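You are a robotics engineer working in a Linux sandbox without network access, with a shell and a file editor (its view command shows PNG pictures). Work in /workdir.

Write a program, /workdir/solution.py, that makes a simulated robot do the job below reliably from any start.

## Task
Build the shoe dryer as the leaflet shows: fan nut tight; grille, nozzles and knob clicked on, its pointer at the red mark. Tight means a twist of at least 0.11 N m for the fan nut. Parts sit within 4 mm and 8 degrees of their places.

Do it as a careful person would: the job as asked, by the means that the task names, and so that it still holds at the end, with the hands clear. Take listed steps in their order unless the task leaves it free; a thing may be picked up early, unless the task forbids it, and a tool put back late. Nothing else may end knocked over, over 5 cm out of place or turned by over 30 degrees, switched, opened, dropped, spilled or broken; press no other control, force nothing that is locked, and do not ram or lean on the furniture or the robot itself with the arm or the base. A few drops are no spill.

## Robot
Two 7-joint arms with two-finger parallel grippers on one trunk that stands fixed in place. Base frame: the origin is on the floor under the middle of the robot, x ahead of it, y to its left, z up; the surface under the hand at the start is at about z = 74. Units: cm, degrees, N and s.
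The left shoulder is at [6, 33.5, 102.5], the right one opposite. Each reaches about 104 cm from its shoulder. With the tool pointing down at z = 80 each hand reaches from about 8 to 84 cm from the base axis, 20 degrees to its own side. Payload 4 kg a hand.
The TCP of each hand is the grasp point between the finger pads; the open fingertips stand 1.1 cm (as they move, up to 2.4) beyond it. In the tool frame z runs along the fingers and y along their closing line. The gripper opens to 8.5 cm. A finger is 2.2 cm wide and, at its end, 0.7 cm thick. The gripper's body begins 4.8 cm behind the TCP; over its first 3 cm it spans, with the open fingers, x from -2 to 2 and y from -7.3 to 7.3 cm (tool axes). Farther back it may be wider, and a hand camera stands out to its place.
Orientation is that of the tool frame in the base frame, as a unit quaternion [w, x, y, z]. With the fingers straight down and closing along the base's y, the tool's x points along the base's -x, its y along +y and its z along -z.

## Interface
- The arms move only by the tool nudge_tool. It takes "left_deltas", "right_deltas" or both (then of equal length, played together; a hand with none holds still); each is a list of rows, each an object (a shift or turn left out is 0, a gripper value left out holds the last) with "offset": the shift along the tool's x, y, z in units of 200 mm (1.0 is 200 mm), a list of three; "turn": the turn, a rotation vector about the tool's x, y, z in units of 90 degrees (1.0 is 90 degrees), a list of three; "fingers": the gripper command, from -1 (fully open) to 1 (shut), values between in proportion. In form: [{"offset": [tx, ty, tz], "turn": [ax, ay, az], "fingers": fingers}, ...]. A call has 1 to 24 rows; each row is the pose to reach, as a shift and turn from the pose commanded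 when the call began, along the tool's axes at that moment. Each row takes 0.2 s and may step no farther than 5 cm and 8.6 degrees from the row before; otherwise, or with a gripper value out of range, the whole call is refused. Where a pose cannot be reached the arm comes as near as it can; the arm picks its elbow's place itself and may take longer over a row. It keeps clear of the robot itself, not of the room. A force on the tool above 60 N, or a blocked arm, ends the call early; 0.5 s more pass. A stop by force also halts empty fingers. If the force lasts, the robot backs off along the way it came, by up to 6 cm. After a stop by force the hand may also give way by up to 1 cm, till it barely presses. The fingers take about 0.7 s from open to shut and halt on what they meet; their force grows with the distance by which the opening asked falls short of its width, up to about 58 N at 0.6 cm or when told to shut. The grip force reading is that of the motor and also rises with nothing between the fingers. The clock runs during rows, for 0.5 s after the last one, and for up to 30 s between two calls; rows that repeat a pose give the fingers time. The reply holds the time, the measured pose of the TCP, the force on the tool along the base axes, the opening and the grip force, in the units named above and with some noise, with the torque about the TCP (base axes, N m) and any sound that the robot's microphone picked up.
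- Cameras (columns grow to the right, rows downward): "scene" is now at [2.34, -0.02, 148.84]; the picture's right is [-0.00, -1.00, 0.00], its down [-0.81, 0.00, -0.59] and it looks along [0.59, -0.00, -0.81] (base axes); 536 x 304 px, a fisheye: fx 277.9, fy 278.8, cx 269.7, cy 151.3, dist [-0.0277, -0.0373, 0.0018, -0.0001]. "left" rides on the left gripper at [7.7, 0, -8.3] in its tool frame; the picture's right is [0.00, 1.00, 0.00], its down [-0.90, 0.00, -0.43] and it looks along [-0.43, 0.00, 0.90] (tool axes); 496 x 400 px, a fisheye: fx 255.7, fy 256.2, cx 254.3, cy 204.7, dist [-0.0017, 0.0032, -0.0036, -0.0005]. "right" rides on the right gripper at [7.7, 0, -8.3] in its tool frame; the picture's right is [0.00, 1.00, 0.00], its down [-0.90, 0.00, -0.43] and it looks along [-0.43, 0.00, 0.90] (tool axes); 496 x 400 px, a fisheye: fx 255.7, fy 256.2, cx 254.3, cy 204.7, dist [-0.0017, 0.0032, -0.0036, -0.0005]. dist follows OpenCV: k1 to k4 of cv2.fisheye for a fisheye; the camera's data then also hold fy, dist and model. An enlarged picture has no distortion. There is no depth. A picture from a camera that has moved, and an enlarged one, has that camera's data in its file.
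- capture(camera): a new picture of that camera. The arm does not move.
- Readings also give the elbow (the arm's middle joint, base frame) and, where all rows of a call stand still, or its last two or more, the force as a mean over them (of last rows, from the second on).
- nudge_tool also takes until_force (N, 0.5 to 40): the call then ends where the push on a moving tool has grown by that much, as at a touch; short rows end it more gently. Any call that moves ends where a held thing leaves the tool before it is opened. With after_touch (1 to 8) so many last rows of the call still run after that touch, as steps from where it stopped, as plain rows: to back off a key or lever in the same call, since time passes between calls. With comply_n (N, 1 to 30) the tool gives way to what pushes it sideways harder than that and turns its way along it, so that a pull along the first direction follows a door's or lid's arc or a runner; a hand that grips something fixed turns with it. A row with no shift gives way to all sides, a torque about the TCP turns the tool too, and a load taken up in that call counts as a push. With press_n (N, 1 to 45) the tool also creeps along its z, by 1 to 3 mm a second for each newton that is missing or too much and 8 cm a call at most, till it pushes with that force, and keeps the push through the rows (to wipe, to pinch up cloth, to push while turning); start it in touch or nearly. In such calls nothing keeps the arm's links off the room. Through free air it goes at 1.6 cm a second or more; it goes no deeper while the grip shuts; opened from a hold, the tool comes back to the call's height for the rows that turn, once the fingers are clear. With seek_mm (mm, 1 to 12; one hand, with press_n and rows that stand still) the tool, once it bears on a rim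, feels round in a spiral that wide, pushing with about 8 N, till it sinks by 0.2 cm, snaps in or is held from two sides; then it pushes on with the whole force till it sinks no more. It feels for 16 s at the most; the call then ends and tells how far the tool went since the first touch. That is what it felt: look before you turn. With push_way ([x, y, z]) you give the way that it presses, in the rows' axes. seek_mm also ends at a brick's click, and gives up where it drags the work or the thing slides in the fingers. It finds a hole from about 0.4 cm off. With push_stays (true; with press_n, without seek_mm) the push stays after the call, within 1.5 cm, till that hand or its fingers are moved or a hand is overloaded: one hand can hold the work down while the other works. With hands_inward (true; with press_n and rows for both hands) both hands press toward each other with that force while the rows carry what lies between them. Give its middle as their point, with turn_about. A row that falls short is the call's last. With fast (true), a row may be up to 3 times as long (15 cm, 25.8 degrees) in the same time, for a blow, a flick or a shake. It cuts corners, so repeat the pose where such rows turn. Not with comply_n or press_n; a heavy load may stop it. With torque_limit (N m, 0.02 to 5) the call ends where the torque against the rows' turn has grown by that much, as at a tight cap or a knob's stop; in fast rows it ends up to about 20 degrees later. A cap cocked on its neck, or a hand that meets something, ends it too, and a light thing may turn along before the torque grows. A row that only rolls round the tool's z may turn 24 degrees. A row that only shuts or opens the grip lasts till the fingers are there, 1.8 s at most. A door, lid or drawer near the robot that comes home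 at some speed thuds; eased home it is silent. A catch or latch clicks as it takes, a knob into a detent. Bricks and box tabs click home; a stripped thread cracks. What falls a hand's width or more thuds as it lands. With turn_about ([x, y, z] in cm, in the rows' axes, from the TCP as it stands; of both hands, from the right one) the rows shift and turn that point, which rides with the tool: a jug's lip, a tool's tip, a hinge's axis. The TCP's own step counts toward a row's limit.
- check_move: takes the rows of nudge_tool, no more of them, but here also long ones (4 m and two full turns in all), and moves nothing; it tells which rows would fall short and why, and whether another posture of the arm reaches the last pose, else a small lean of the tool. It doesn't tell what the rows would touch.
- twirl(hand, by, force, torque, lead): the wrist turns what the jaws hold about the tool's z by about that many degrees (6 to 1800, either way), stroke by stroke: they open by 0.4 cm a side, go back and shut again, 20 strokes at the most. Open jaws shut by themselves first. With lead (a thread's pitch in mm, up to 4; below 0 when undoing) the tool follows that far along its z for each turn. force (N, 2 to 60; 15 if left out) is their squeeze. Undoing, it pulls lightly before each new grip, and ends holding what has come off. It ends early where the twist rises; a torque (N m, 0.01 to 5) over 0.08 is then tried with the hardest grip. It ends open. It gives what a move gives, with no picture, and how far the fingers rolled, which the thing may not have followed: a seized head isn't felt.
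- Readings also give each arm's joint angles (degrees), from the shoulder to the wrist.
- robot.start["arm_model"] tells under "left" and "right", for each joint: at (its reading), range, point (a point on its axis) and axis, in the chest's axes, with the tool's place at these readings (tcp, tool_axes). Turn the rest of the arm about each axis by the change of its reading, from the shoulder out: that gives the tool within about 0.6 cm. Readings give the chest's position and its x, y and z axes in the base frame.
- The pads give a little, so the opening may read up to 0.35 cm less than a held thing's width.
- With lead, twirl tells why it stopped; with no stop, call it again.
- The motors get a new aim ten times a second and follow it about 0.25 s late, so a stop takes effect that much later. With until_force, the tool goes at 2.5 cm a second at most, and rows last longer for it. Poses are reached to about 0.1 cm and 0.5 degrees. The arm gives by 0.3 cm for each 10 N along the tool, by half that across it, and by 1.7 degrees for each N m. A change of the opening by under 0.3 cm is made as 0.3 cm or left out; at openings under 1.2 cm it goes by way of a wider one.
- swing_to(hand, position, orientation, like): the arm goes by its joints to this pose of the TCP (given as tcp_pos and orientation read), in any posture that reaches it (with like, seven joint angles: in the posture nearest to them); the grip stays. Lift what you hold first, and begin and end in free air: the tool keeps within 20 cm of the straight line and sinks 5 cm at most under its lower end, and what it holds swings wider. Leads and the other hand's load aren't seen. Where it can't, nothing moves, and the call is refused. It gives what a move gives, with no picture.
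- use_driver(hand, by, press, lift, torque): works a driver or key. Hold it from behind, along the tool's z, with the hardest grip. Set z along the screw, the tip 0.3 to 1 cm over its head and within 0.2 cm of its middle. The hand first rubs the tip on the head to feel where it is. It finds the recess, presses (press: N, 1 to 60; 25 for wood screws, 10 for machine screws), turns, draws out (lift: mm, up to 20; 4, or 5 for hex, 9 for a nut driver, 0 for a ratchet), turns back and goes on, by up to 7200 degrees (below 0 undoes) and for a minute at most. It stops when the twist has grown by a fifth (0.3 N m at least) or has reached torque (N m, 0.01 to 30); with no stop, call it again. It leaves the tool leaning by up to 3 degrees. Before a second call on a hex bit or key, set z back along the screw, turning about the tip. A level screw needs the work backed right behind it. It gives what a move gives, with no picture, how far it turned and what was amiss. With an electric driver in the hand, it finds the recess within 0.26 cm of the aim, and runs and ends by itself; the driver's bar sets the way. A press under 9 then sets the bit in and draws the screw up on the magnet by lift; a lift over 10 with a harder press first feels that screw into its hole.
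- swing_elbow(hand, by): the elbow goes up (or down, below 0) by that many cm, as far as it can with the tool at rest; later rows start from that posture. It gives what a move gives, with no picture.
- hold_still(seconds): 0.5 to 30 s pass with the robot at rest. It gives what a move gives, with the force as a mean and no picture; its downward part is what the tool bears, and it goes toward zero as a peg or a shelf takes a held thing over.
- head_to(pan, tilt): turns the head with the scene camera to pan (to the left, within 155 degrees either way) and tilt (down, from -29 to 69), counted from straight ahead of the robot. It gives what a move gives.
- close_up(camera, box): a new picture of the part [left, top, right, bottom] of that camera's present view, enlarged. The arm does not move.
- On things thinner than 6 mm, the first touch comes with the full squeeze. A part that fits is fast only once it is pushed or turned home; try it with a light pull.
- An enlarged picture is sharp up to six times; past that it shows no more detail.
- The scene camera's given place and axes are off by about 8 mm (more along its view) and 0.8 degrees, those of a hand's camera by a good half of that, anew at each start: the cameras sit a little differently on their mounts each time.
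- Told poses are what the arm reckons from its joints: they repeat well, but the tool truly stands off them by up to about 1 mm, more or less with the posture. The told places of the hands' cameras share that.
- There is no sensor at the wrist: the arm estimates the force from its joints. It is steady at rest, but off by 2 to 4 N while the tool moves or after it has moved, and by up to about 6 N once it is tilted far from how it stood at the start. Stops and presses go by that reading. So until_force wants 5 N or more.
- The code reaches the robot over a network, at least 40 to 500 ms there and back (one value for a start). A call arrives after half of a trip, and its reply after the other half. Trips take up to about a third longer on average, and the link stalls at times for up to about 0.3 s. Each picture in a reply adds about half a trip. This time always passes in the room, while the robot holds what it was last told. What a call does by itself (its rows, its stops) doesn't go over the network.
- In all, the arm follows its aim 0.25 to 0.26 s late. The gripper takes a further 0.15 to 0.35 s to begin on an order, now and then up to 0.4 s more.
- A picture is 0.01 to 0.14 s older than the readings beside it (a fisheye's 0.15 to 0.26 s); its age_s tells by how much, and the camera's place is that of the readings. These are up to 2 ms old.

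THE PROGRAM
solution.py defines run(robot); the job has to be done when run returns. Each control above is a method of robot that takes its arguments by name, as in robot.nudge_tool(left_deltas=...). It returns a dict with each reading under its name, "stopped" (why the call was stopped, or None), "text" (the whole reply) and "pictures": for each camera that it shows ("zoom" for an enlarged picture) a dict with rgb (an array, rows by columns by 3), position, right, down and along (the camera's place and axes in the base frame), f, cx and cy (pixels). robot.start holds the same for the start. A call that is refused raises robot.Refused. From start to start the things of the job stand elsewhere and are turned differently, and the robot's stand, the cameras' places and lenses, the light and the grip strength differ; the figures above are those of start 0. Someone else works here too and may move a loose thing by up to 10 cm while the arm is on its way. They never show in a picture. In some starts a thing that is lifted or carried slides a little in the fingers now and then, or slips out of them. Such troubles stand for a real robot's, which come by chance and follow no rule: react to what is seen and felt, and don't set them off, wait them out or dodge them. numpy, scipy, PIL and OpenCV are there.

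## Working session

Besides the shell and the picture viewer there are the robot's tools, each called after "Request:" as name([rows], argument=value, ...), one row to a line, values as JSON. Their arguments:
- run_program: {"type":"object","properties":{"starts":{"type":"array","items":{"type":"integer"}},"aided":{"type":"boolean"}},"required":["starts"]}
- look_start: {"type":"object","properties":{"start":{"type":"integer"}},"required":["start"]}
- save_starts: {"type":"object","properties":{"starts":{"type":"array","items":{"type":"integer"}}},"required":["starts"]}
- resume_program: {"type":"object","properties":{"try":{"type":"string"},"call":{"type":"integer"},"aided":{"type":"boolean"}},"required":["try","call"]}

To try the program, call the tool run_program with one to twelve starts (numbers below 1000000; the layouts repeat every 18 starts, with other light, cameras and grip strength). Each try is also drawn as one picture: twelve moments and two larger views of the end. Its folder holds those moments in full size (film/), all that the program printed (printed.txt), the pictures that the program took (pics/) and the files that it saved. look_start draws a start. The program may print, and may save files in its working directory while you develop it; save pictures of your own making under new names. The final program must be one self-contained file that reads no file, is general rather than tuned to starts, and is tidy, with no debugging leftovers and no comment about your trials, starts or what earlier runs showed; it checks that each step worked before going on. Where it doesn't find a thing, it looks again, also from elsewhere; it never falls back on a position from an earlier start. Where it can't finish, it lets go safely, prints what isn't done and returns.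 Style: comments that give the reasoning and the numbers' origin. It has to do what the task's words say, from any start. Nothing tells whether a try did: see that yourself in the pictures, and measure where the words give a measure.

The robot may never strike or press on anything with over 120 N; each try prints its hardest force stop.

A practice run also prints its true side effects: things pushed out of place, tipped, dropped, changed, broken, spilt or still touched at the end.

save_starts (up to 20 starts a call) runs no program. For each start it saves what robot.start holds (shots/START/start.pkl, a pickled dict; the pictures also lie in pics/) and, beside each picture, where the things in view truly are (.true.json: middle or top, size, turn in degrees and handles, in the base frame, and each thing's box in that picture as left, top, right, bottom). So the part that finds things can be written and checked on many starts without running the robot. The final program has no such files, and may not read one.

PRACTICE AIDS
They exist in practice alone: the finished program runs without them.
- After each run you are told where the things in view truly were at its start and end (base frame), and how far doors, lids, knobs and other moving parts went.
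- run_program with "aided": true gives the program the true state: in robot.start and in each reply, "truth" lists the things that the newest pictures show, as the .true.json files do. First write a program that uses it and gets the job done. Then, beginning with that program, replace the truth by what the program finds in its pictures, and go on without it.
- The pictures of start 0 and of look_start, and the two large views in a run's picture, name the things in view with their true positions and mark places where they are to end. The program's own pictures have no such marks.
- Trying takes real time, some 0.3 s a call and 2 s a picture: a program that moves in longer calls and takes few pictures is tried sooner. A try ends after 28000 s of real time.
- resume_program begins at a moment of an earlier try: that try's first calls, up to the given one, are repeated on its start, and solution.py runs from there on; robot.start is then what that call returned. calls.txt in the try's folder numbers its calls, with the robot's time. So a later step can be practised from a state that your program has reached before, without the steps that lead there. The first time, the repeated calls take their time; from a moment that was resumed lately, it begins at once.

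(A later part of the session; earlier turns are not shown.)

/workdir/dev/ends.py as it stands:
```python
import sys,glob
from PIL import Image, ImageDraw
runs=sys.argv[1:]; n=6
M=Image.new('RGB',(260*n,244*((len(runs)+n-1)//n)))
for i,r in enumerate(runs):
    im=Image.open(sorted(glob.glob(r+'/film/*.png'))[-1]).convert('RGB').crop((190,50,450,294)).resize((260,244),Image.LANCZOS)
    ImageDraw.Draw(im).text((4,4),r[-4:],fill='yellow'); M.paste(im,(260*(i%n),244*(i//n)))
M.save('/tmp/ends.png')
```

Request:
run_program(starts=[2054,2055,2056,2057,2058,2059,2060,2061,2062,2063,2064,2065])

```text
start 2054: the program ran to its end; ended at 970 s after 461 calls; force stops 0; side effects: none; picture: runs/046_start2054/film.png
truly, at the start (base frame, cm): fan wheel middle [55.9, -19.5, 76.3], turned 153.0 degrees; dust filter middle [44.5, -21.0, 75.9], turned -90.0 degrees; scent cartridge middle [27.1, -16.9, 77.4], turned 139.0 degrees; lint strainer middle [37.5, 24.0, 75.6], turned -90.0 degrees; long air pipe middle [57.5, 45.0, 81.9], turned -90.0 degrees; lint strainer middle [37.5, 31.0, 75.6], turned -90.0 degrees; long air pipe middle [57.5, 31.0, 81.9], turned -90.0 degrees; lint strainer middle [37.5, 38.0, 75.6], turned -90.0 degrees; short air pipe middle [57.5, 24.0, 79.4], turned -90.0 degrees; lint strainer middle [37.5, 45.0, 75.6], turned -90.0 degrees; short air pipe middle [57.5, 38.0, 79.4], turned -90.0 degrees; fan nut middle [37.7, -32.1, 75.5], turned 24.0 degrees; fan grille middle [55.5, -34.5, 76.7], turned -90.0 degrees; timer knob middle [33.2, -39.8, 75.9], turned 26.0 degrees; blue shoe nozzle middle [47.0, 24.0, 78.0], turned -90.0 degrees; blue shoe nozzle middle [47.0, 39.0, 78.0], turned -90.0 degrees
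truly, at the end (base frame, cm): fan wheel middle [49.0, 3.0, 78.2], turned 166.0 degrees; dust filter middle [49.2, 3.1, 82.1], turned -65.0 degrees; scent cartridge middle [58.8, 2.9, 80.4], turned -90.0 degrees; lint strainer middle [57.6, -7.7, 78.6], turned -130.0 degrees; long air pipe middle [57.6, -7.8, 86.4], turned -149.0 degrees; lint strainer middle [40.7, 13.8, 78.6], turned -106.0 degrees; long air pipe middle [57.6, 13.9, 86.4], turned -105.0 degrees; lint strainer middle [40.7, -7.8, 78.6], turned -165.0 degrees; short air pipe middle [40.6, 13.8, 83.9], turned 170.0 degrees; lint strainer middle [57.6, 13.8, 78.6], turned -135.0 degrees; short air pipe middle [40.6, -7.7, 83.9], turned -135.0 degrees; fan nut middle [49.1, 3.0, 80.3], turned 72.0 degrees; fan grille middle [49.1, 3.0, 83.6], turned -45.0 degrees; timer knob middle [39.3, 3.0, 81.5], turned -90.0 degrees; blue shoe nozzle middle [57.6, -7.8, 95.0], turned -120.0 degrees; blue shoe nozzle middle [57.6, 13.9, 95.0], turned -180.0 degrees
Trouble: a part slipped out of the fingers.
The shoe dryer is built.

start 2055: the program ran to its end; ended at 1044 s after 491 calls; force stops 0; side effects: none; picture: runs/046_start2055/film.png
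truly, at the start (base frame, cm): fan wheel middle [68.7, -15.5, 76.3], turned -179.0 degrees; dust filter middle [54.5, -16.0, 75.9], turned -90.0 degrees; scent cartridge middle [42.2, -13.0, 77.4], turned 142.0 degrees; lint strainer middle [47.5, 29.0, 75.6], turned -90.0 degrees; long air pipe middle [67.5, 50.0, 81.9], turned -90.0 degrees; lint strainer middle [47.5, 36.0, 75.6], turned -90.0 degrees; long air pipe middle [67.5, 36.0, 81.9], turned -90.0 degrees; lint strainer middle [47.5, 43.0, 75.6], turned -90.0 degrees; short air pipe middle [67.5, 29.0, 79.4], turned -90.0 degrees; lint strainer middle [47.5, 50.0, 75.6], turned -90.0 degrees; short air pipe middle [67.5, 43.0, 79.4], turned -90.0 degrees; fan nut middle [57.2, -25.7, 75.5], turned -116.0 degrees; fan grille middle [65.5, -29.5, 76.7], turned -90.0 degrees; timer knob middle [48.7, -33.0, 75.9], turned 151.0 degrees; blue shoe nozzle middle [57.0, 29.0, 78.0], turned -90.0 degrees; blue shoe nozzle middle [57.0, 44.0, 78.0], turned -90.0 degrees
truly, at the end (base frame, cm): fan wheel middle [59.1, 8.0, 78.2], turned 179.0 degrees; dust filter middle [59.1, 8.0, 82.1], turned -73.0 degrees; scent cartridge middle [68.8, 7.9, 80.4], turned -90.0 degrees; lint strainer middle [67.6, -2.8, 78.6], turned -135.0 degrees; long air pipe middle [67.7, -2.8, 86.4], turned -135.0 degrees; lint strainer middle [50.7, 18.9, 78.6], turned -98.0 degrees; long air pipe middle [67.6, 18.8, 86.4], turned -105.0 degrees; lint strainer middle [50.6, -2.8, 78.6], turned -165.0 degrees; short air pipe middle [50.6, 18.8, 83.9], turned -165.0 degrees; lint strainer middle [67.7, 18.8, 78.6], turned -136.0 degrees; short air pipe middle [50.5, -2.7, 83.9], turned -151.0 degrees; fan nut middle [59.1, 8.0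, 80.3], turned -57.0 degrees; fan grille middle [59.1, 8.0, 83.6], turned -75.0 degrees; timer knob middle [49.3, 8.0, 81.5], turned -90.0 degrees; blue shoe nozzle middle [67.6, -2.8, 95.0], turned -45.0 degrees; blue shoe nozzle middle [67.6, 18.8, 95.0], turned 180.0 degrees
Trouble: the fingers met something beside the fan wheel.
The shoe dryer is built.

start 2056: the program ran to its end; ended at 1197 s after 510 calls; force stops 0; side effects: none; picture: runs/046_start2056/film.png
truly, at the start (base frame, cm): fan wheel middle [66.5, -25.5, 76.3], turned -90.0 degrees; dust filter middle [54.5, -26.0, 75.9], turned -90.0 degrees; scent cartridge middle [41.7, -28.0, 77.4], turned 66.0 degrees; lint strainer middle [47.5, 19.0, 75.6], turned -90.0 degrees; long air pipe middle [67.5, 40.0, 81.9], turned -90.0 degrees; lint strainer middle [47.5, 26.0, 75.6], turned -90.0 degrees; long air pipe middle [67.5, 26.0, 81.9], turned -90.0 degrees; lint strainer middle [47.5, 33.0, 75.6], turned -90.0 degrees; short air pipe middle [67.5, 19.0, 79.4], turned -90.0 degrees; lint strainer middle [47.4, 41.3, 75.6], turned -45.0 degrees; short air pipe middle [67.5, 33.0, 79.4], turned -90.0 degrees; fan nut middle [43.1, -36.6, 75.5], turned -138.0 degrees; fan grille middle [64.1, -42.8, 76.7], turned 10.0 degrees; timer knob middle [48.5, -40.8, 75.9], turned 106.0 degrees; blue shoe nozzle middle [57.0, 19.0, 78.0], turned -90.0 degrees; blue shoe nozzle middle [57.0, 34.0, 78.0], turned -90.0 degrees
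truly, at the end (base frame, cm): fan wheel middle [59.1, -2.0, 78.2], turned -81.0 degrees; dust filter middle [59.1, -2.0, 82.1], turned -62.0 degrees; scent cartridge middle [68.8, -2.1, 80.4], turned 90.0 degrees; lint strainer middle [67.6, -12.8, 78.6], turned -135.0 degrees; long air pipe middle [67.7, -12.7, 86.4], turned -166.0 degrees; lint strainer middle [50.7, -12.9, 78.6], turned -120.0 degrees; long air pipe middle [67.5, 8.9, 86.4], turned -89.0 degrees; lint strainer middle [67.6, 8.8, 78.6], turned -2.0 degrees; short air pipe middle [50.6, 8.8, 83.9], turned -165.0 degrees; lint strainer middle [50.6, 8.8, 78.6], turned -106.0 degrees; short air pipe middle [50.6, -12.8, 83.9], turned -135.0 degrees; fan nut middle [59.1, -2.0, 80.3], turned -68.0 degrees; fan grille middle [59.1, -2.0, 83.6], turned 40.0 degrees; timer knob middle [49.3, -2.0, 81.5], turned -90.0 degrees; blue shoe nozzle middle [67.7, -12.7, 95.0], turned -150.0 degrees; blue shoe nozzle middle [67.6, 8.9, 95.0], turned -180.0 degrees
Trouble: a part slipped out of the fingers.
Trouble: the fingers did not get the grille.
Trouble: a part slipped out of the fingers.
The shoe dryer is built.

start 2057: the program ran to its end; ended at 1026 s after 470 calls; force stops 0; side effects: none; picture: runs/046_start2057/film.png
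truly, at the start (base frame, cm): fan wheel middle [56.5, -20.5, 76.3], turned -90.0 degrees; dust filter middle [43.0, -20.4, 75.9], turned -180.0 degrees; scent cartridge middle [32.1, -17.5, 77.4], turned 36.0 degrees; lint strainer middle [31.4, 46.1, 75.6], turned 156.0 degrees; long air pipe middle [60.2, 46.6, 81.9], turned -51.0 degrees; lint strainer middle [37.5, 31.0, 75.6], turned -90.0 degrees; long air pipe middle [57.5, 31.0, 81.9], turned -90.0 degrees; lint strainer middle [37.5, 38.0, 75.6], turned -90.0 degrees; short air pipe middle [57.5, 24.0, 79.4], turned -90.0 degrees; lint strainer middle [37.5, 45.0, 75.6], turned -90.0 degrees; short air pipe middle [57.5, 38.0, 79.4], turned -90.0 degrees; fan nut middle [46.5, -29.3, 75.5], turned 164.0 degrees; fan grille middle [55.5, -34.5, 76.7], turned -90.0 degrees; timer knob middle [38.5, -38.1, 75.9], turned -25.0 degrees; blue shoe nozzle middle [47.0, 24.0, 78.0], turned -90.0 degrees; blue shoe nozzle middle [47.0, 39.0, 78.0], turned -90.0 degrees
truly, at the end (base frame, cm): fan wheel middle [49.1, 3.0, 78.2], turned -65.0 degrees; dust filter middle [49.0, 3.0, 82.1], turned -152.0 degrees; scent cartridge middle [58.8, 2.9, 80.4], turned 90.0 degrees; lint strainer middle [40.7, 13.8, 78.6], turned 103.0 degrees; long air pipe middle [57.5, -7.8, 86.4], turned -112.0 degrees; lint strainer middle [57.6, -7.7, 78.6], turned -121.0 degrees; long air pipe middle [57.5, 13.8, 86.4], turned -105.0 degrees; lint strainer middle [40.6, -7.7, 78.6], turned -122.0 degrees; short air pipe middle [40.5, 13.8, 83.9], turned -165.0 degrees; lint strainer middle [57.5, 13.8, 78.6], turned -135.0 degrees; short air pipe middle [40.6, -7.7, 83.9], turned -135.0 degrees; fan nut middle [49.1, 3.0,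 80.3], turned -160.0 degrees; fan grille middle [49.1, 3.0, 83.6], turned -45.0 degrees; timer knob middle [39.3, 3.0, 81.5], turned -90.0 degrees; blue shoe nozzle middle [57.5, -7.8, 95.0], turned -120.0 degrees; blue shoe nozzle middle [57.5, 13.8, 95.0], turned -179.0 degrees
Trouble: the fingers did not get the fan wheel.
The shoe dryer is built.

start 2058: the program ran to its end; ended at 1068 s after 429 calls; force stops 0; side effects: none; picture: runs/046_start2058/film.png
truly, at the start (base frame, cm): fan wheel middle [57.6, -23.4, 76.3], turned -173.0 degrees; dust filter middle [44.5, -26.0, 75.9], turned -90.0 degrees; scent cartridge middle [32.0, -38.1, 77.4], turned 8.0 degrees; lint strainer middle [37.5, 19.0, 75.6], turned -90.0 degrees; long air pipe middle [57.5, 40.0, 81.9], turned -90.0 degrees; lint strainer middle [37.5, 26.0, 75.6], turned -90.0 degrees; long air pipe middle [57.5, 26.0, 81.9], turned -90.0 degrees; lint strainer middle [37.5, 33.0, 75.6], turned -90.0 degrees; short air pipe middle [57.5, 19.0, 79.4], turned -90.0 degrees; lint strainer middle [37.5, 40.0, 75.6], turned -90.0 degrees; short air pipe middle [57.5, 33.0, 79.4], turned -90.0 degrees; fan nut middle [28.1, -31.2, 75.5], turned 131.0 degrees; fan grille middle [53.3, -38.2, 76.7], turned 13.0 degrees; timer knob middle [36.2, -46.6, 75.9], turned 76.0 degrees; blue shoe nozzle middle [47.0, 19.0, 78.0], turned -90.0 degrees; blue shoe nozzle middle [47.0, 34.0, 78.0], turned -90.0 degrees
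truly, at the end (base frame, cm): fan wheel middle [49.0, -2.0, 78.2], turned -172.0 degrees; dust filter middle [49.1, -1.9, 82.1], turned -72.0 degrees; scent cartridge middle [58.8, -1.9, 80.4], turned 90.0 degrees; lint strainer middle [57.6, -12.8, 78.6], turned -117.0 degrees; long air pipe middle [57.5, -12.8, 86.4], turned 180.0 degrees; lint strainer middle [57.6, 8.8, 78.6], turned -90.0 degrees; long air pipe middle [57.6, 8.8, 86.4], turned -106.0 degrees; lint strainer middle [40.7, 8.8, 78.6], turned -105.0 degrees; short air pipe middle [40.5, 8.8, 83.9], turned -90.0 degrees; lint strainer middle [40.7, -12.7, 78.6], turned -180.0 degrees; short air pipe middle [40.6, -12.7, 83.9], turned -141.0 degrees; fan nut middle [49.1, -2.0, 80.3], turned 163.0 degrees; fan grille middle [49.1, -2.0, 83.6], turned 43.0 degrees; timer knob middle [39.3, -2.0, 81.5], turned -90.0 degrees; blue shoe nozzle middle [57.5, -12.8, 95.0], turned -150.0 degrees; blue shoe nozzle middle [57.6, 8.8, 95.0], turned 165.0 degrees
The shoe dryer is built.

start 2059: the program ran to its end; ended at 964 s after 441 calls; force stops 0; side effects: none; picture: runs/046_start2059/film.png
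truly, at the start (base frame, cm): fan wheel middle [58.2, -35.8, 76.3], turned -34.0 degrees; dust filter middle [34.1, -44.4, 75.9], turned -78.0 degrees; scent cartridge middle [33.3, -32.1, 77.4], turned 82.0 degrees; lint strainer middle [42.5, 9.0, 75.6], turned -90.0 degrees; long air pipe middle [62.5, 30.0, 81.9], turned -90.0 degrees; lint strainer middle [42.5, 16.0, 75.6], turned -90.0 degrees; long air pipe middle [62.5, 16.0, 81.9], turned -90.0 degrees; lint strainer middle [42.5, 23.0, 75.6], turned -90.0 degrees; short air pipe middle [62.5, 9.0, 79.4], turned -90.0 degrees; lint strainer middle [42.5, 30.0, 75.6], turned -90.0 degrees; short air pipe middle [62.5, 23.0, 79.4], turned -90.0 degrees; fan nut middle [47.0, -33.7, 75.5], turned -145.0 degrees; fan grille middle [60.5, -49.5, 76.7], turned -90.0 degrees; timer knob middle [42.9, -51.9, 75.9], turned 39.0 degrees; blue shoe nozzle middle [52.0, 9.0, 78.0], turned -90.0 degrees; blue shoe nozzle middle [52.0, 24.0, 78.0], turned -90.0 degrees
truly, at the end (base frame, cm): fan wheel middle [54.0, -12.1, 78.2], turned 8.0 degrees; dust filter middle [54.2, -12.0, 82.1], turned -33.0 degrees; scent cartridge middle [63.8, -11.9, 80.4], turned 90.0 degrees; lint strainer middle [45.6, -22.7, 78.6], turned -135.0 degrees; long air pipe middle [62.5, -1.2, 86.4], turned -120.0 degrees; lint strainer middle [62.5, -22.8, 78.6], turned -120.0 degrees; long air pipe middle [62.5, -22.8, 86.4], turned -120.0 degrees; lint strainer middle [62.6, -1.2, 78.6], turned -105.0 degrees; short air pipe middle [45.5, -1.1, 83.9], turned -90.0 degrees; lint strainer middle [45.6, -1.3, 78.6], turned -152.0 degrees; short air pipe middle [45.5, -22.8, 83.9], turned -136.0 degrees; fan nut middle [54.1, -12.0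, 80.3], turned -88.0 degrees; fan grille middle [54.1, -12.0, 83.6], turned -45.0 degrees; timer knob middle [44.3, -12.0, 81.5], turned -89.0 degrees; blue shoe nozzle middle [62.6, -22.8, 95.1], turned -150.0 degrees; blue shoe nozzle middle [62.6, -1.1, 95.0], turned -30.0 degrees
The shoe dryer is built.

start 2060: the program ran to its end; ended at 1125 s after 500 calls; force stops 0; side effects: none; picture: runs/046_start2060/film.png
truly, at the start (base frame, cm): fan wheel middle [61.5, -30.5, 76.3], turned -90.0 degrees; dust filter middle [34.8, -42.7, 75.9], turned 50.0 degrees; scent cartridge middle [46.1, -36.7, 77.4], turned 54.0 degrees; lint strainer middle [42.5, 14.0, 75.6], turned -90.0 degrees; long air pipe middle [65.9, 35.2, 81.9], turned 43.0 degrees; lint strainer middle [42.5, 21.0, 75.6], turned -90.0 degrees; long air pipe middle [62.5, 21.0, 81.9], turned -90.0 degrees; lint strainer middle [42.5, 28.0, 75.6], turned -90.0 degrees; short air pipe middle [62.5, 14.0, 79.4], turned -90.0 degrees; lint strainer middle [42.5, 35.0, 75.6], turned -90.0 degrees; short air pipe middle [62.5, 28.0, 79.4], turned -90.0 degrees; fan nut middle [50.9, -30.1, 75.5], turned 170.0 degrees; fan grille middle [60.5, -44.5, 76.7], turned -90.0 degrees; timer knob middle [49.5, -45.7, 75.9], turned -83.0 degrees; blue shoe nozzle middle [52.0, 14.0, 78.0], turned -90.0 degrees; blue shoe nozzle middle [52.0, 29.0, 78.0], turned -90.0 degrees
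truly, at the end (base frame, cm): fan wheel middle [54.1, -7.0, 78.2], turned -79.0 degrees; dust filter middle [54.1, -7.0, 82.0], turned 90.0 degrees; scent cartridge middle [63.8, -6.9, 80.4], turned 90.0 degrees; lint strainer middle [62.6, -17.8, 78.6], turned -135.0 degrees; long air pipe middle [62.6, -17.8, 86.4], turned -55.0 degrees; lint strainer middle [62.6, 3.8, 78.6], turned -105.0 degrees; long air pipe middle [62.6, 3.8, 86.4], turned -105.0 degrees; lint strainer middle [45.7, -17.8, 78.6], turned -60.0 degrees; short air pipe middle [45.6, 3.8, 83.9], turned -74.0 degrees; lint strainer middle [45.6, 3.8, 78.6], turned -120.0 degrees; short air pipe middle [45.6, -17.8, 83.9], turned -135.0 degrees; fan nut middle [54.1, -7.0, 80.3], turned -168.0 degrees; fan grille middle [54.1, -7.0, 83.6], turned -45.0 degrees; timer knob middle [44.3, -7.0, 81.5], turned -90.0 degrees; blue shoe nozzle middle [62.6, -17.8, 95.0], turned -150.0 degrees; blue shoe nozzle middle [62.6, 3.8, 95.0], turned -30.0 degrees
Trouble: the orange nozzle is not as it was seen.
The shoe dryer is built.

start 2061: the program ran to its end; ended at 1040 s after 470 calls; force stops 0; side effects: none; picture: runs/046_start2061/film.png
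truly, at the start (base frame, cm): fan wheel middle [32.1, -37.9, 76.3], turned -24.0 degrees; dust filter middle [38.5, -51.7, 75.9], turned -145.0 degrees; scent cartridge middle [56.4, -36.8, 77.4], turned 53.0 degrees; lint strainer middle [42.5, 9.0, 75.6], turned -90.0 degrees; long air pipe middle [63.2, 32.6, 82.0], turned -3.0 degrees; lint strainer middle [42.5, 16.0, 75.6], turned -90.0 degrees; long air pipe middle [62.5, 16.0, 81.9], turned -90.0 degrees; lint strainer middle [42.5, 23.0, 75.6], turned -90.0 degrees; short air pipe middle [62.5, 9.0, 79.4], turned -90.0 degrees; lint strainer middle [44.0, 31.6, 75.6], turned -177.0 degrees; short air pipe middle [62.5, 23.0, 79.4], turned -90.0 degrees; fan nut middle [50.6, -55.3, 75.5], turned 171.0 degrees; fan grille middle [60.5, -49.5, 76.7], turned -90.0 degrees; timer knob middle [45.9, -40.4, 75.9], turned 178.0 degrees; blue shoe nozzle middle [52.0, 9.0, 78.0], turned -90.0 degrees; blue shoe nozzle middle [52.0, 24.0, 78.0], turned -90.0 degrees
truly, at the end (base frame, cm): fan wheel middle [54.1, -12.0, 78.2], turned 20.0 degrees; dust filter middle [54.1, -12.0, 82.0], turned -90.0 degrees; scent cartridge middle [63.8, -11.9, 80.4], turned 90.0 degrees; lint strainer middle [45.7, -22.8, 78.6], turned -135.0 degrees; long air pipe middle [62.7, -1.2, 86.4], turned -31.0 degrees; lint strainer middle [62.7, -22.7, 78.6], turned -121.0 degrees; long air pipe middle [62.6, -22.8, 86.4], turned -120.0 degrees; lint strainer middle [62.7, -1.2, 78.6], turned -105.0 degrees; short air pipe middle [45.6, -1.1, 83.9], turned -91.0 degrees; lint strainer middle [45.7, -1.2, 78.6], turned 141.0 degrees; short air pipe middle [45.6, -22.8, 83.9], turned -135.0 degrees; fan nut middle [54.1, -12.0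, 80.3], turned -125.0 degrees; fan grille middle [54.1, -12.0, 83.6], turned -45.0 degrees; timer knob middle [44.3, -12.0, 81.5], turned -90.0 degrees; blue shoe nozzle middle [62.6, -22.8, 95.0], turned -150.0 degrees; blue shoe nozzle middle [62.7, -1.2, 95.1], turned -135.0 degrees
Trouble: the fingers did not get the fan wheel.
The shoe dryer is built.

start 2062: the program ran to its end; ended at 1004 s after 462 calls; force stops 0; side effects: none; picture: runs/046_start2062/film.png
truly, at the start (base frame, cm): fan wheel middle [61.5, -30.5, 76.3], turned -90.0 degrees; dust filter middle [38.5, -45.0, 75.9], turned -47.0 degrees; scent cartridge middle [51.3, -25.7, 77.4], turned 169.0 degrees; lint strainer middle [42.5, 14.0, 75.6], turned -90.0 degrees; long air pipe middle [67.7, 37.1, 81.9], turned 81.0 degrees; lint strainer middle [42.5, 21.0, 75.6], turned -90.0 degrees; long air pipe middle [62.5, 21.0, 81.9], turned -90.0 degrees; lint strainer middle [42.5, 28.0, 75.6], turned -90.0 degrees; short air pipe middle [62.5, 14.0, 79.4], turned -90.0 degrees; lint strainer middle [43.3, 37.2, 75.6], turned -64.0 degrees; short air pipe middle [62.5, 28.0, 79.4], turned -90.0 degrees; fan nut middle [32.5, -35.9, 75.5], turned 135.0 degrees; fan grille middle [60.5, -44.5, 76.7], turned -90.0 degrees; timer knob middle [54.2, -31.0, 75.9], turned 72.0 degrees; blue shoe nozzle middle [52.0, 14.0, 78.0], turned -90.0 degrees; blue shoe nozzle middle [52.0, 29.0, 78.0], turned -90.0 degrees
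truly, at the end (base frame, cm): fan wheel middle [54.1, -7.0, 78.2], turned -80.0 degrees; dust filter middle [54.1, -6.9, 82.0], turned 0.0 degrees; scent cartridge middle [63.8, -6.8, 80.4], turned 90.0 degrees; lint strainer middle [62.6, -17.7, 78.6], turned -135.0 degrees; long air pipe middle [62.6, -17.7, 86.4], turned -8.0 degrees; lint strainer middle [62.5, 3.9, 78.6], turned -105.0 degrees; long air pipe middle [62.6, 3.9, 86.4], turned -105.0 degrees; lint strainer middle [45.7, -17.7, 78.6], turned -59.0 degrees; short air pipe middle [45.6, 3.9, 83.9], turned -74.0 degrees; lint strainer middle [45.7, 3.9, 78.6], turned -101.0 degrees; short air pipe middle [45.6, -17.7, 83.9], turned -136.0 degrees; fan grille middle [54.1, -6.9, 83.6], turned -45.0 degrees; timer knob middle [44.3, -6.9, 81.5], turned -89.0 degrees; blue shoe nozzle middle [62.6, -17.7, 95.0], turned -150.0 degrees; blue shoe nozzle middle [62.7, 3.9, 95.1], turned -30.0 degrees; orange shoe nozzle middle [45.6, 3.9, 90.0], turned -105.0 degrees
Trouble: a part slipped out of the fingers.
The shoe dryer is built.

start 2063: the program ran to its end; ended at 1525 s after 675 calls; force stops 0; side effects: none; picture: runs/046_start2063/film.png
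truly, at the start (base frame, cm): fan wheel middle [57.2, -29.2, 76.3], turned -116.0 degrees; dust filter middle [42.7, -47.3, 75.9], turned -95.0 degrees; scent cartridge middle [46.0, -40.0, 77.4], turned 1.0 degrees; lint strainer middle [47.5, 14.0, 75.6], turned -90.0 degrees; long air pipe middle [67.5, 35.0, 81.9], turned -90.0 degrees; lint strainer middle [47.5, 21.0, 75.6], turned -90.0 degrees; long air pipe middle [67.5, 21.0, 81.9], turned -90.0 degrees; lint strainer middle [47.5, 28.0, 75.6], turned -90.0 degrees; short air pipe middle [67.5, 14.0, 79.4], turned -90.0 degrees; lint strainer middle [47.5, 35.0, 75.6], turned -90.0 degrees; short air pipe middle [67.5, 28.0, 79.4], turned -90.0 degrees; fan nut middle [42.7, -33.0, 75.5], turned -168.0 degrees; fan grille middle [66.6, -41.8, 76.7], turned -172.0 degrees; timer knob middle [52.8, -39.3, 75.9], turned 133.0 degrees; blue shoe nozzle middle [57.0, 14.0, 78.0], turned -90.0 degrees; blue shoe nozzle middle [57.0, 29.0, 78.0], turned -90.0 degrees
truly, at the end (base frame, cm): fan wheel middle [59.2, -6.9, 78.2], turned -83.0 degrees; dust filter middle [59.2, -6.9, 82.1], turned -20.0 degrees; scent cartridge middle [68.9, -6.9, 80.4], turned -90.0 degrees; lint strainer middle [67.6, 3.8, 78.6], turned -1.0 degrees; long air pipe middle [67.7, 3.8, 86.4], turned -120.0 degrees; lint strainer middle [67.6, -17.8, 78.6], turned -120.0 degrees; long air pipe middle [67.6, -17.7, 86.4], turned -150.0 degrees; lint strainer middle [50.7, -17.8, 78.6], turned 134.0 degrees; short air pipe middle [50.6, 3.9, 83.9], turned -90.0 degrees; lint strainer middle [50.7, 3.8, 78.6], turned -135.0 degrees; short air pipe middle [50.6, -17.7, 83.9], turned -135.0 degrees; fan nut middle [59.2, -7.0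, 80.3], turned -116.0 degrees; fan grille middle [59.2, -7.0, 83.6], turned -128.0 degrees; timer knob middle [49.4, -7.0, 81.5], turned -90.0 degrees; blue shoe nozzle middle [67.6, -17.7, 95.0], turned -135.0 degrees; blue shoe nozzle middle [67.7, 3.8, 95.0], turned -45.0 degrees
Trouble: a part slipped out of the fingers.
Trouble: the fingers did not get the knob.
The shoe dryer is built.

start 2064: the program ran to its end; ended at 904 s after 411 calls; force stops 0; side effects: none; picture: runs/046_start2064/film.png
truly, at the start (base frame, cm): fan wheel middle [55.3, -26.0, 76.3], turned 33.0 degrees; dust filter middle [27.8, -25.4, 75.9], turned 54.0 degrees; scent cartridge middle [36.0, -34.9, 77.4], turned 14.0 degrees; lint strainer middle [37.5, 19.0, 75.6], turned -90.0 degrees; long air pipe middle [54.1, 42.6, 81.9], turned 58.0 degrees; lint strainer middle [61.0, 42.5, 75.6], turned 117.0 degrees; long air pipe middle [57.5, 26.0, 81.9], turned -90.0 degrees; lint strainer middle [37.5, 33.0, 75.6], turned -90.0 degrees; short air pipe middle [57.5, 19.0, 79.4], turned -90.0 degrees; lint strainer middle [39.8, 42.1, 75.6], turned -99.0 degrees; short air pipe middle [57.5, 33.0, 79.4], turned -90.0 degrees; fan nut middle [37.8, -41.0, 75.5], turned -145.0 degrees; fan grille middle [55.5, -39.5, 76.7], turned -90.0 degrees; timer knob middle [46.4, -46.2, 75.9], turned 174.0 degrees; blue shoe nozzle middle [47.0, 19.0, 78.0], turned -90.0 degrees; blue shoe nozzle middle [47.0, 34.0, 78.0], turned -90.0 degrees
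truly, at the end (base frame, cm): fan wheel middle [49.1, -2.0, 78.2], turned 50.0 degrees; dust filter middle [49.1, -2.0, 82.0], turned 90.0 degrees; scent cartridge middle [58.8, -1.9, 80.4], turned 90.0 degrees; lint strainer middle [57.5, -12.8, 78.6], turned -135.0 degrees; long air pipe middle [57.5, 8.8, 86.4], turned 13.0 degrees; lint strainer middle [40.6, 8.7, 78.6], turned -114.0 degrees; long air pipe middle [57.6, -12.8, 86.4], turned -165.0 degrees; lint strainer middle [57.5, 8.8, 78.6], turned -106.0 degrees; short air pipe middle [40.5, 8.8, 83.9], turned -90.0 degrees; lint strainer middle [40.6, -12.7, 78.6], turned -135.0 degrees; short air pipe middle [40.6, -12.8, 83.9], turned -150.0 degrees; fan nut middle [49.1, -2.0, 80.3], turned -63.0 degrees; fan grille middle [49.1, -2.0, 83.6], turned -45.0 degrees; timer knob middle [39.3, -2.0, 81.5], turned -90.0 degrees; blue shoe nozzle middle [57.6, -12.9, 95.0], turned -150.0 degrees; blue shoe nozzle middle [57.5, 8.8, 95.0], turned 165.0 degrees
The shoe dryer is built.

start 2065: the program ran to its end; ended at 1104 s after 461 calls; force stops 0; side effects: none; picture: runs/046_start2065/film.png
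truly, at the start (base frame, cm): fan wheel middle [57.0, -19.4, 76.3], turned 95.0 degrees; dust filter middle [28.0, -27.6, 75.9], turned -114.0 degrees; scent cartridge middle [31.1, -16.0, 77.4], turned -27.0 degrees; lint strainer middle [37.5, 24.0, 75.6], turned -90.0 degrees; long air pipe middle [53.6, 46.4, 81.9], turned 81.0 degrees; lint strainer middle [37.5, 31.0, 75.6], turned -90.0 degrees; long air pipe middle [57.5, 31.0, 81.9], turned -90.0 degrees; lint strainer middle [37.5, 38.0, 75.6], turned -90.0 degrees; short air pipe middle [57.5, 24.0, 79.4], turned -90.0 degrees; lint strainer middle [37.3, 46.9, 75.6], turned -1.0 degrees; short air pipe middle [67.9, 47.1, 75.8], turned -87.0 degrees; fan nut middle [37.5, -37.8, 75.5], turned -80.0 degrees; fan grille middle [54.1, -37.6, 76.7], turned 68.0 degrees; timer knob middle [37.4, -31.9, 75.9], turned -82.0 degrees; blue shoe nozzle middle [47.0, 24.0, 78.0], turned -90.0 degrees; blue shoe nozzle middle [47.0, 39.0, 78.0], turned -90.0 degrees
truly, at the end (base frame, cm): fan wheel middle [49.0, 3.0, 78.2], turned 112.0 degrees; dust filter middle [49.1, 3.0, 82.0], turned -68.0 degrees; scent cartridge middle [58.8, 2.9, 80.4], turned 90.0 degrees; lint strainer middle [57.5, -7.8, 78.6], turned -119.0 degrees; long air pipe middle [57.5, -7.8, 86.4], turned 21.0 degrees; lint strainer middle [40.7, 13.8, 78.6], turned -105.0 degrees; long air pipe middle [57.6, 13.8, 86.4], turned -106.0 degrees; lint strainer middle [40.7, -7.7, 78.6], turned -165.0 degrees; short air pipe middle [40.5, -7.7, 83.9], turned 179.0 degrees; lint strainer middle [57.7, 13.8, 78.6], turned -63.0 degrees; short air pipe middle [40.6, 13.9, 83.9], turned -180.0 degrees; fan grille middle [49.1, 3.0, 83.6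], turned 114.0 degrees; timer knob middle [39.3, 3.0, 81.5], turned -90.0 degrees; blue shoe nozzle middle [57.6, -7.8, 95.0], turned -120.0 degrees; blue shoe nozzle middle [57.6, 13.8, 95.0], turned -180.0 degrees; orange shoe nozzle middle [40.5, -7.7, 90.0], turned -149.0 degrees
The shoe dryer is built.
```

```bash
cd /workdir && md5sum solution.py dev/final_f.py && python3 dev/ends.py runs/046_start* && ls -la /tmp/ends.png && ls -d runs/046_start*
```

```text
fa12baf17cac1944e29339ea3d49acb6  solution.py
fa12baf17cac1944e29339ea3d49acb6  dev/final_f.py
-rw-r--r-- 1 agent agent 741559 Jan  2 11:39 /tmp/ends.png
runs/046_start2054
runs/046_start2055
runs/046_start2056
runs/046_start2057
runs/046_start2058
runs/046_start2059
runs/046_start2060
runs/046_start2061
runs/046_start2062
runs/046_start2063
runs/046_start2064
runs/046_start2065
```

View /tmp/ends.png

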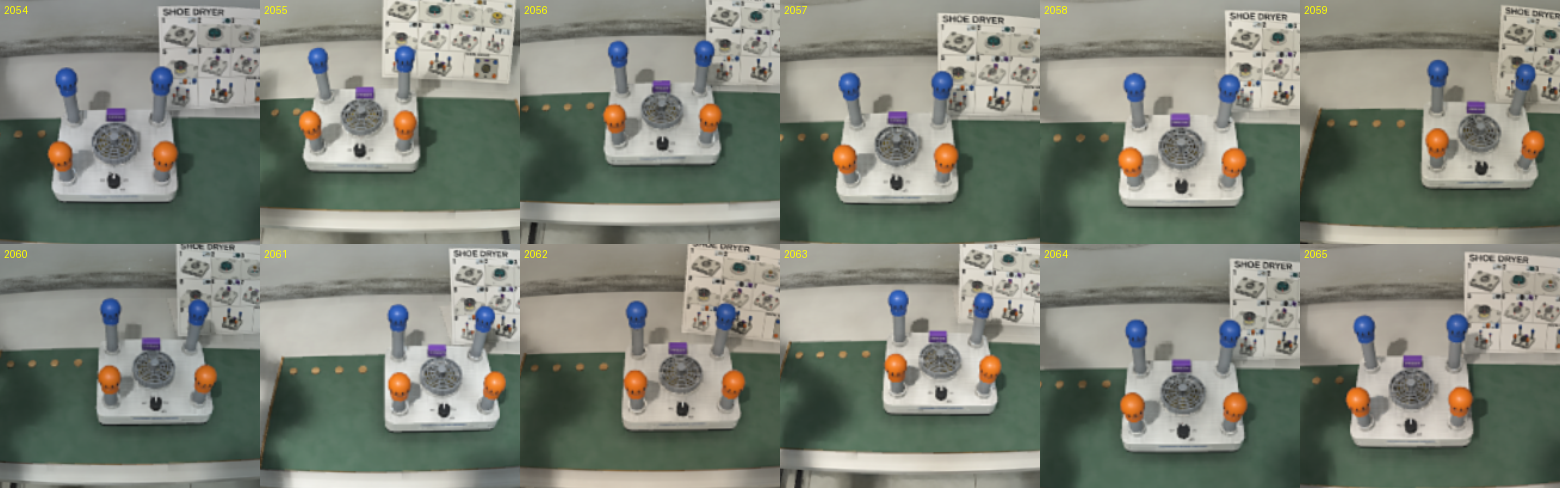

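```bash
cd /workdir && cat dev/ends.py && for d in runs/046_start*; do echo "== $d"; tail -n 3 $d/printed.txt; done; ls runs/046_start2054
```

```text
import sys,glob
from PIL import Image, ImageDraw
runs=sys.argv[1:]; n=6
M=Image.new('RGB',(260*n,244*((len(runs)+n-1)//n)))
for i,r in enumerate(runs):
    im=Image.open(sorted(glob.glob(r+'/film/*.png'))[-1]).convert('RGB').crop((190,50,450,294)).resize((260,244),Image.LANCZOS)
    ImageDraw.Draw(im).text((4,4),r[-4:],fill='yellow'); M.paste(im,(260*(i%n),244*(i//n)))
M.save('/tmp/ends.png')
== runs/046_start2054
Trouble: a part slipped out of the fingers.
The shoe dryer is built.
== runs/046_start2055
Trouble: the fingers met something beside the fan wheel.
The shoe dryer is built.
== runs/046_start2056
Trouble: the fingers did not get the grille.
Trouble: a part slipped out of the fingers.
The shoe dryer is built.
== runs/046_start2057
Trouble: the fingers did not get the fan wheel.
The shoe dryer is built.
== runs/046_start2058
The shoe dryer is built.
== runs/046_start2059
The shoe dryer is built.
== runs/046_start2060
Trouble: the orange nozzle is not as it was seen.
The shoe dryer is built.
== runs/046_start2061
Trouble: the fingers did not get the fan wheel.
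The shoe dryer is built.
== runs/046_start2062
Trouble: a part slipped out of the fingers.
The shoe dryer is built.
== runs/046_start2063
Trouble: a part slipped out of the fingers.
Trouble: the fingers did not get the knob.
The shoe dryer is built.
== runs/046_start2064
The shoe dryer is built.
== runs/046_start2065
The shoe dryer is built.
calls.txt
film
film.png
pics
printed.txt
solution.py
```

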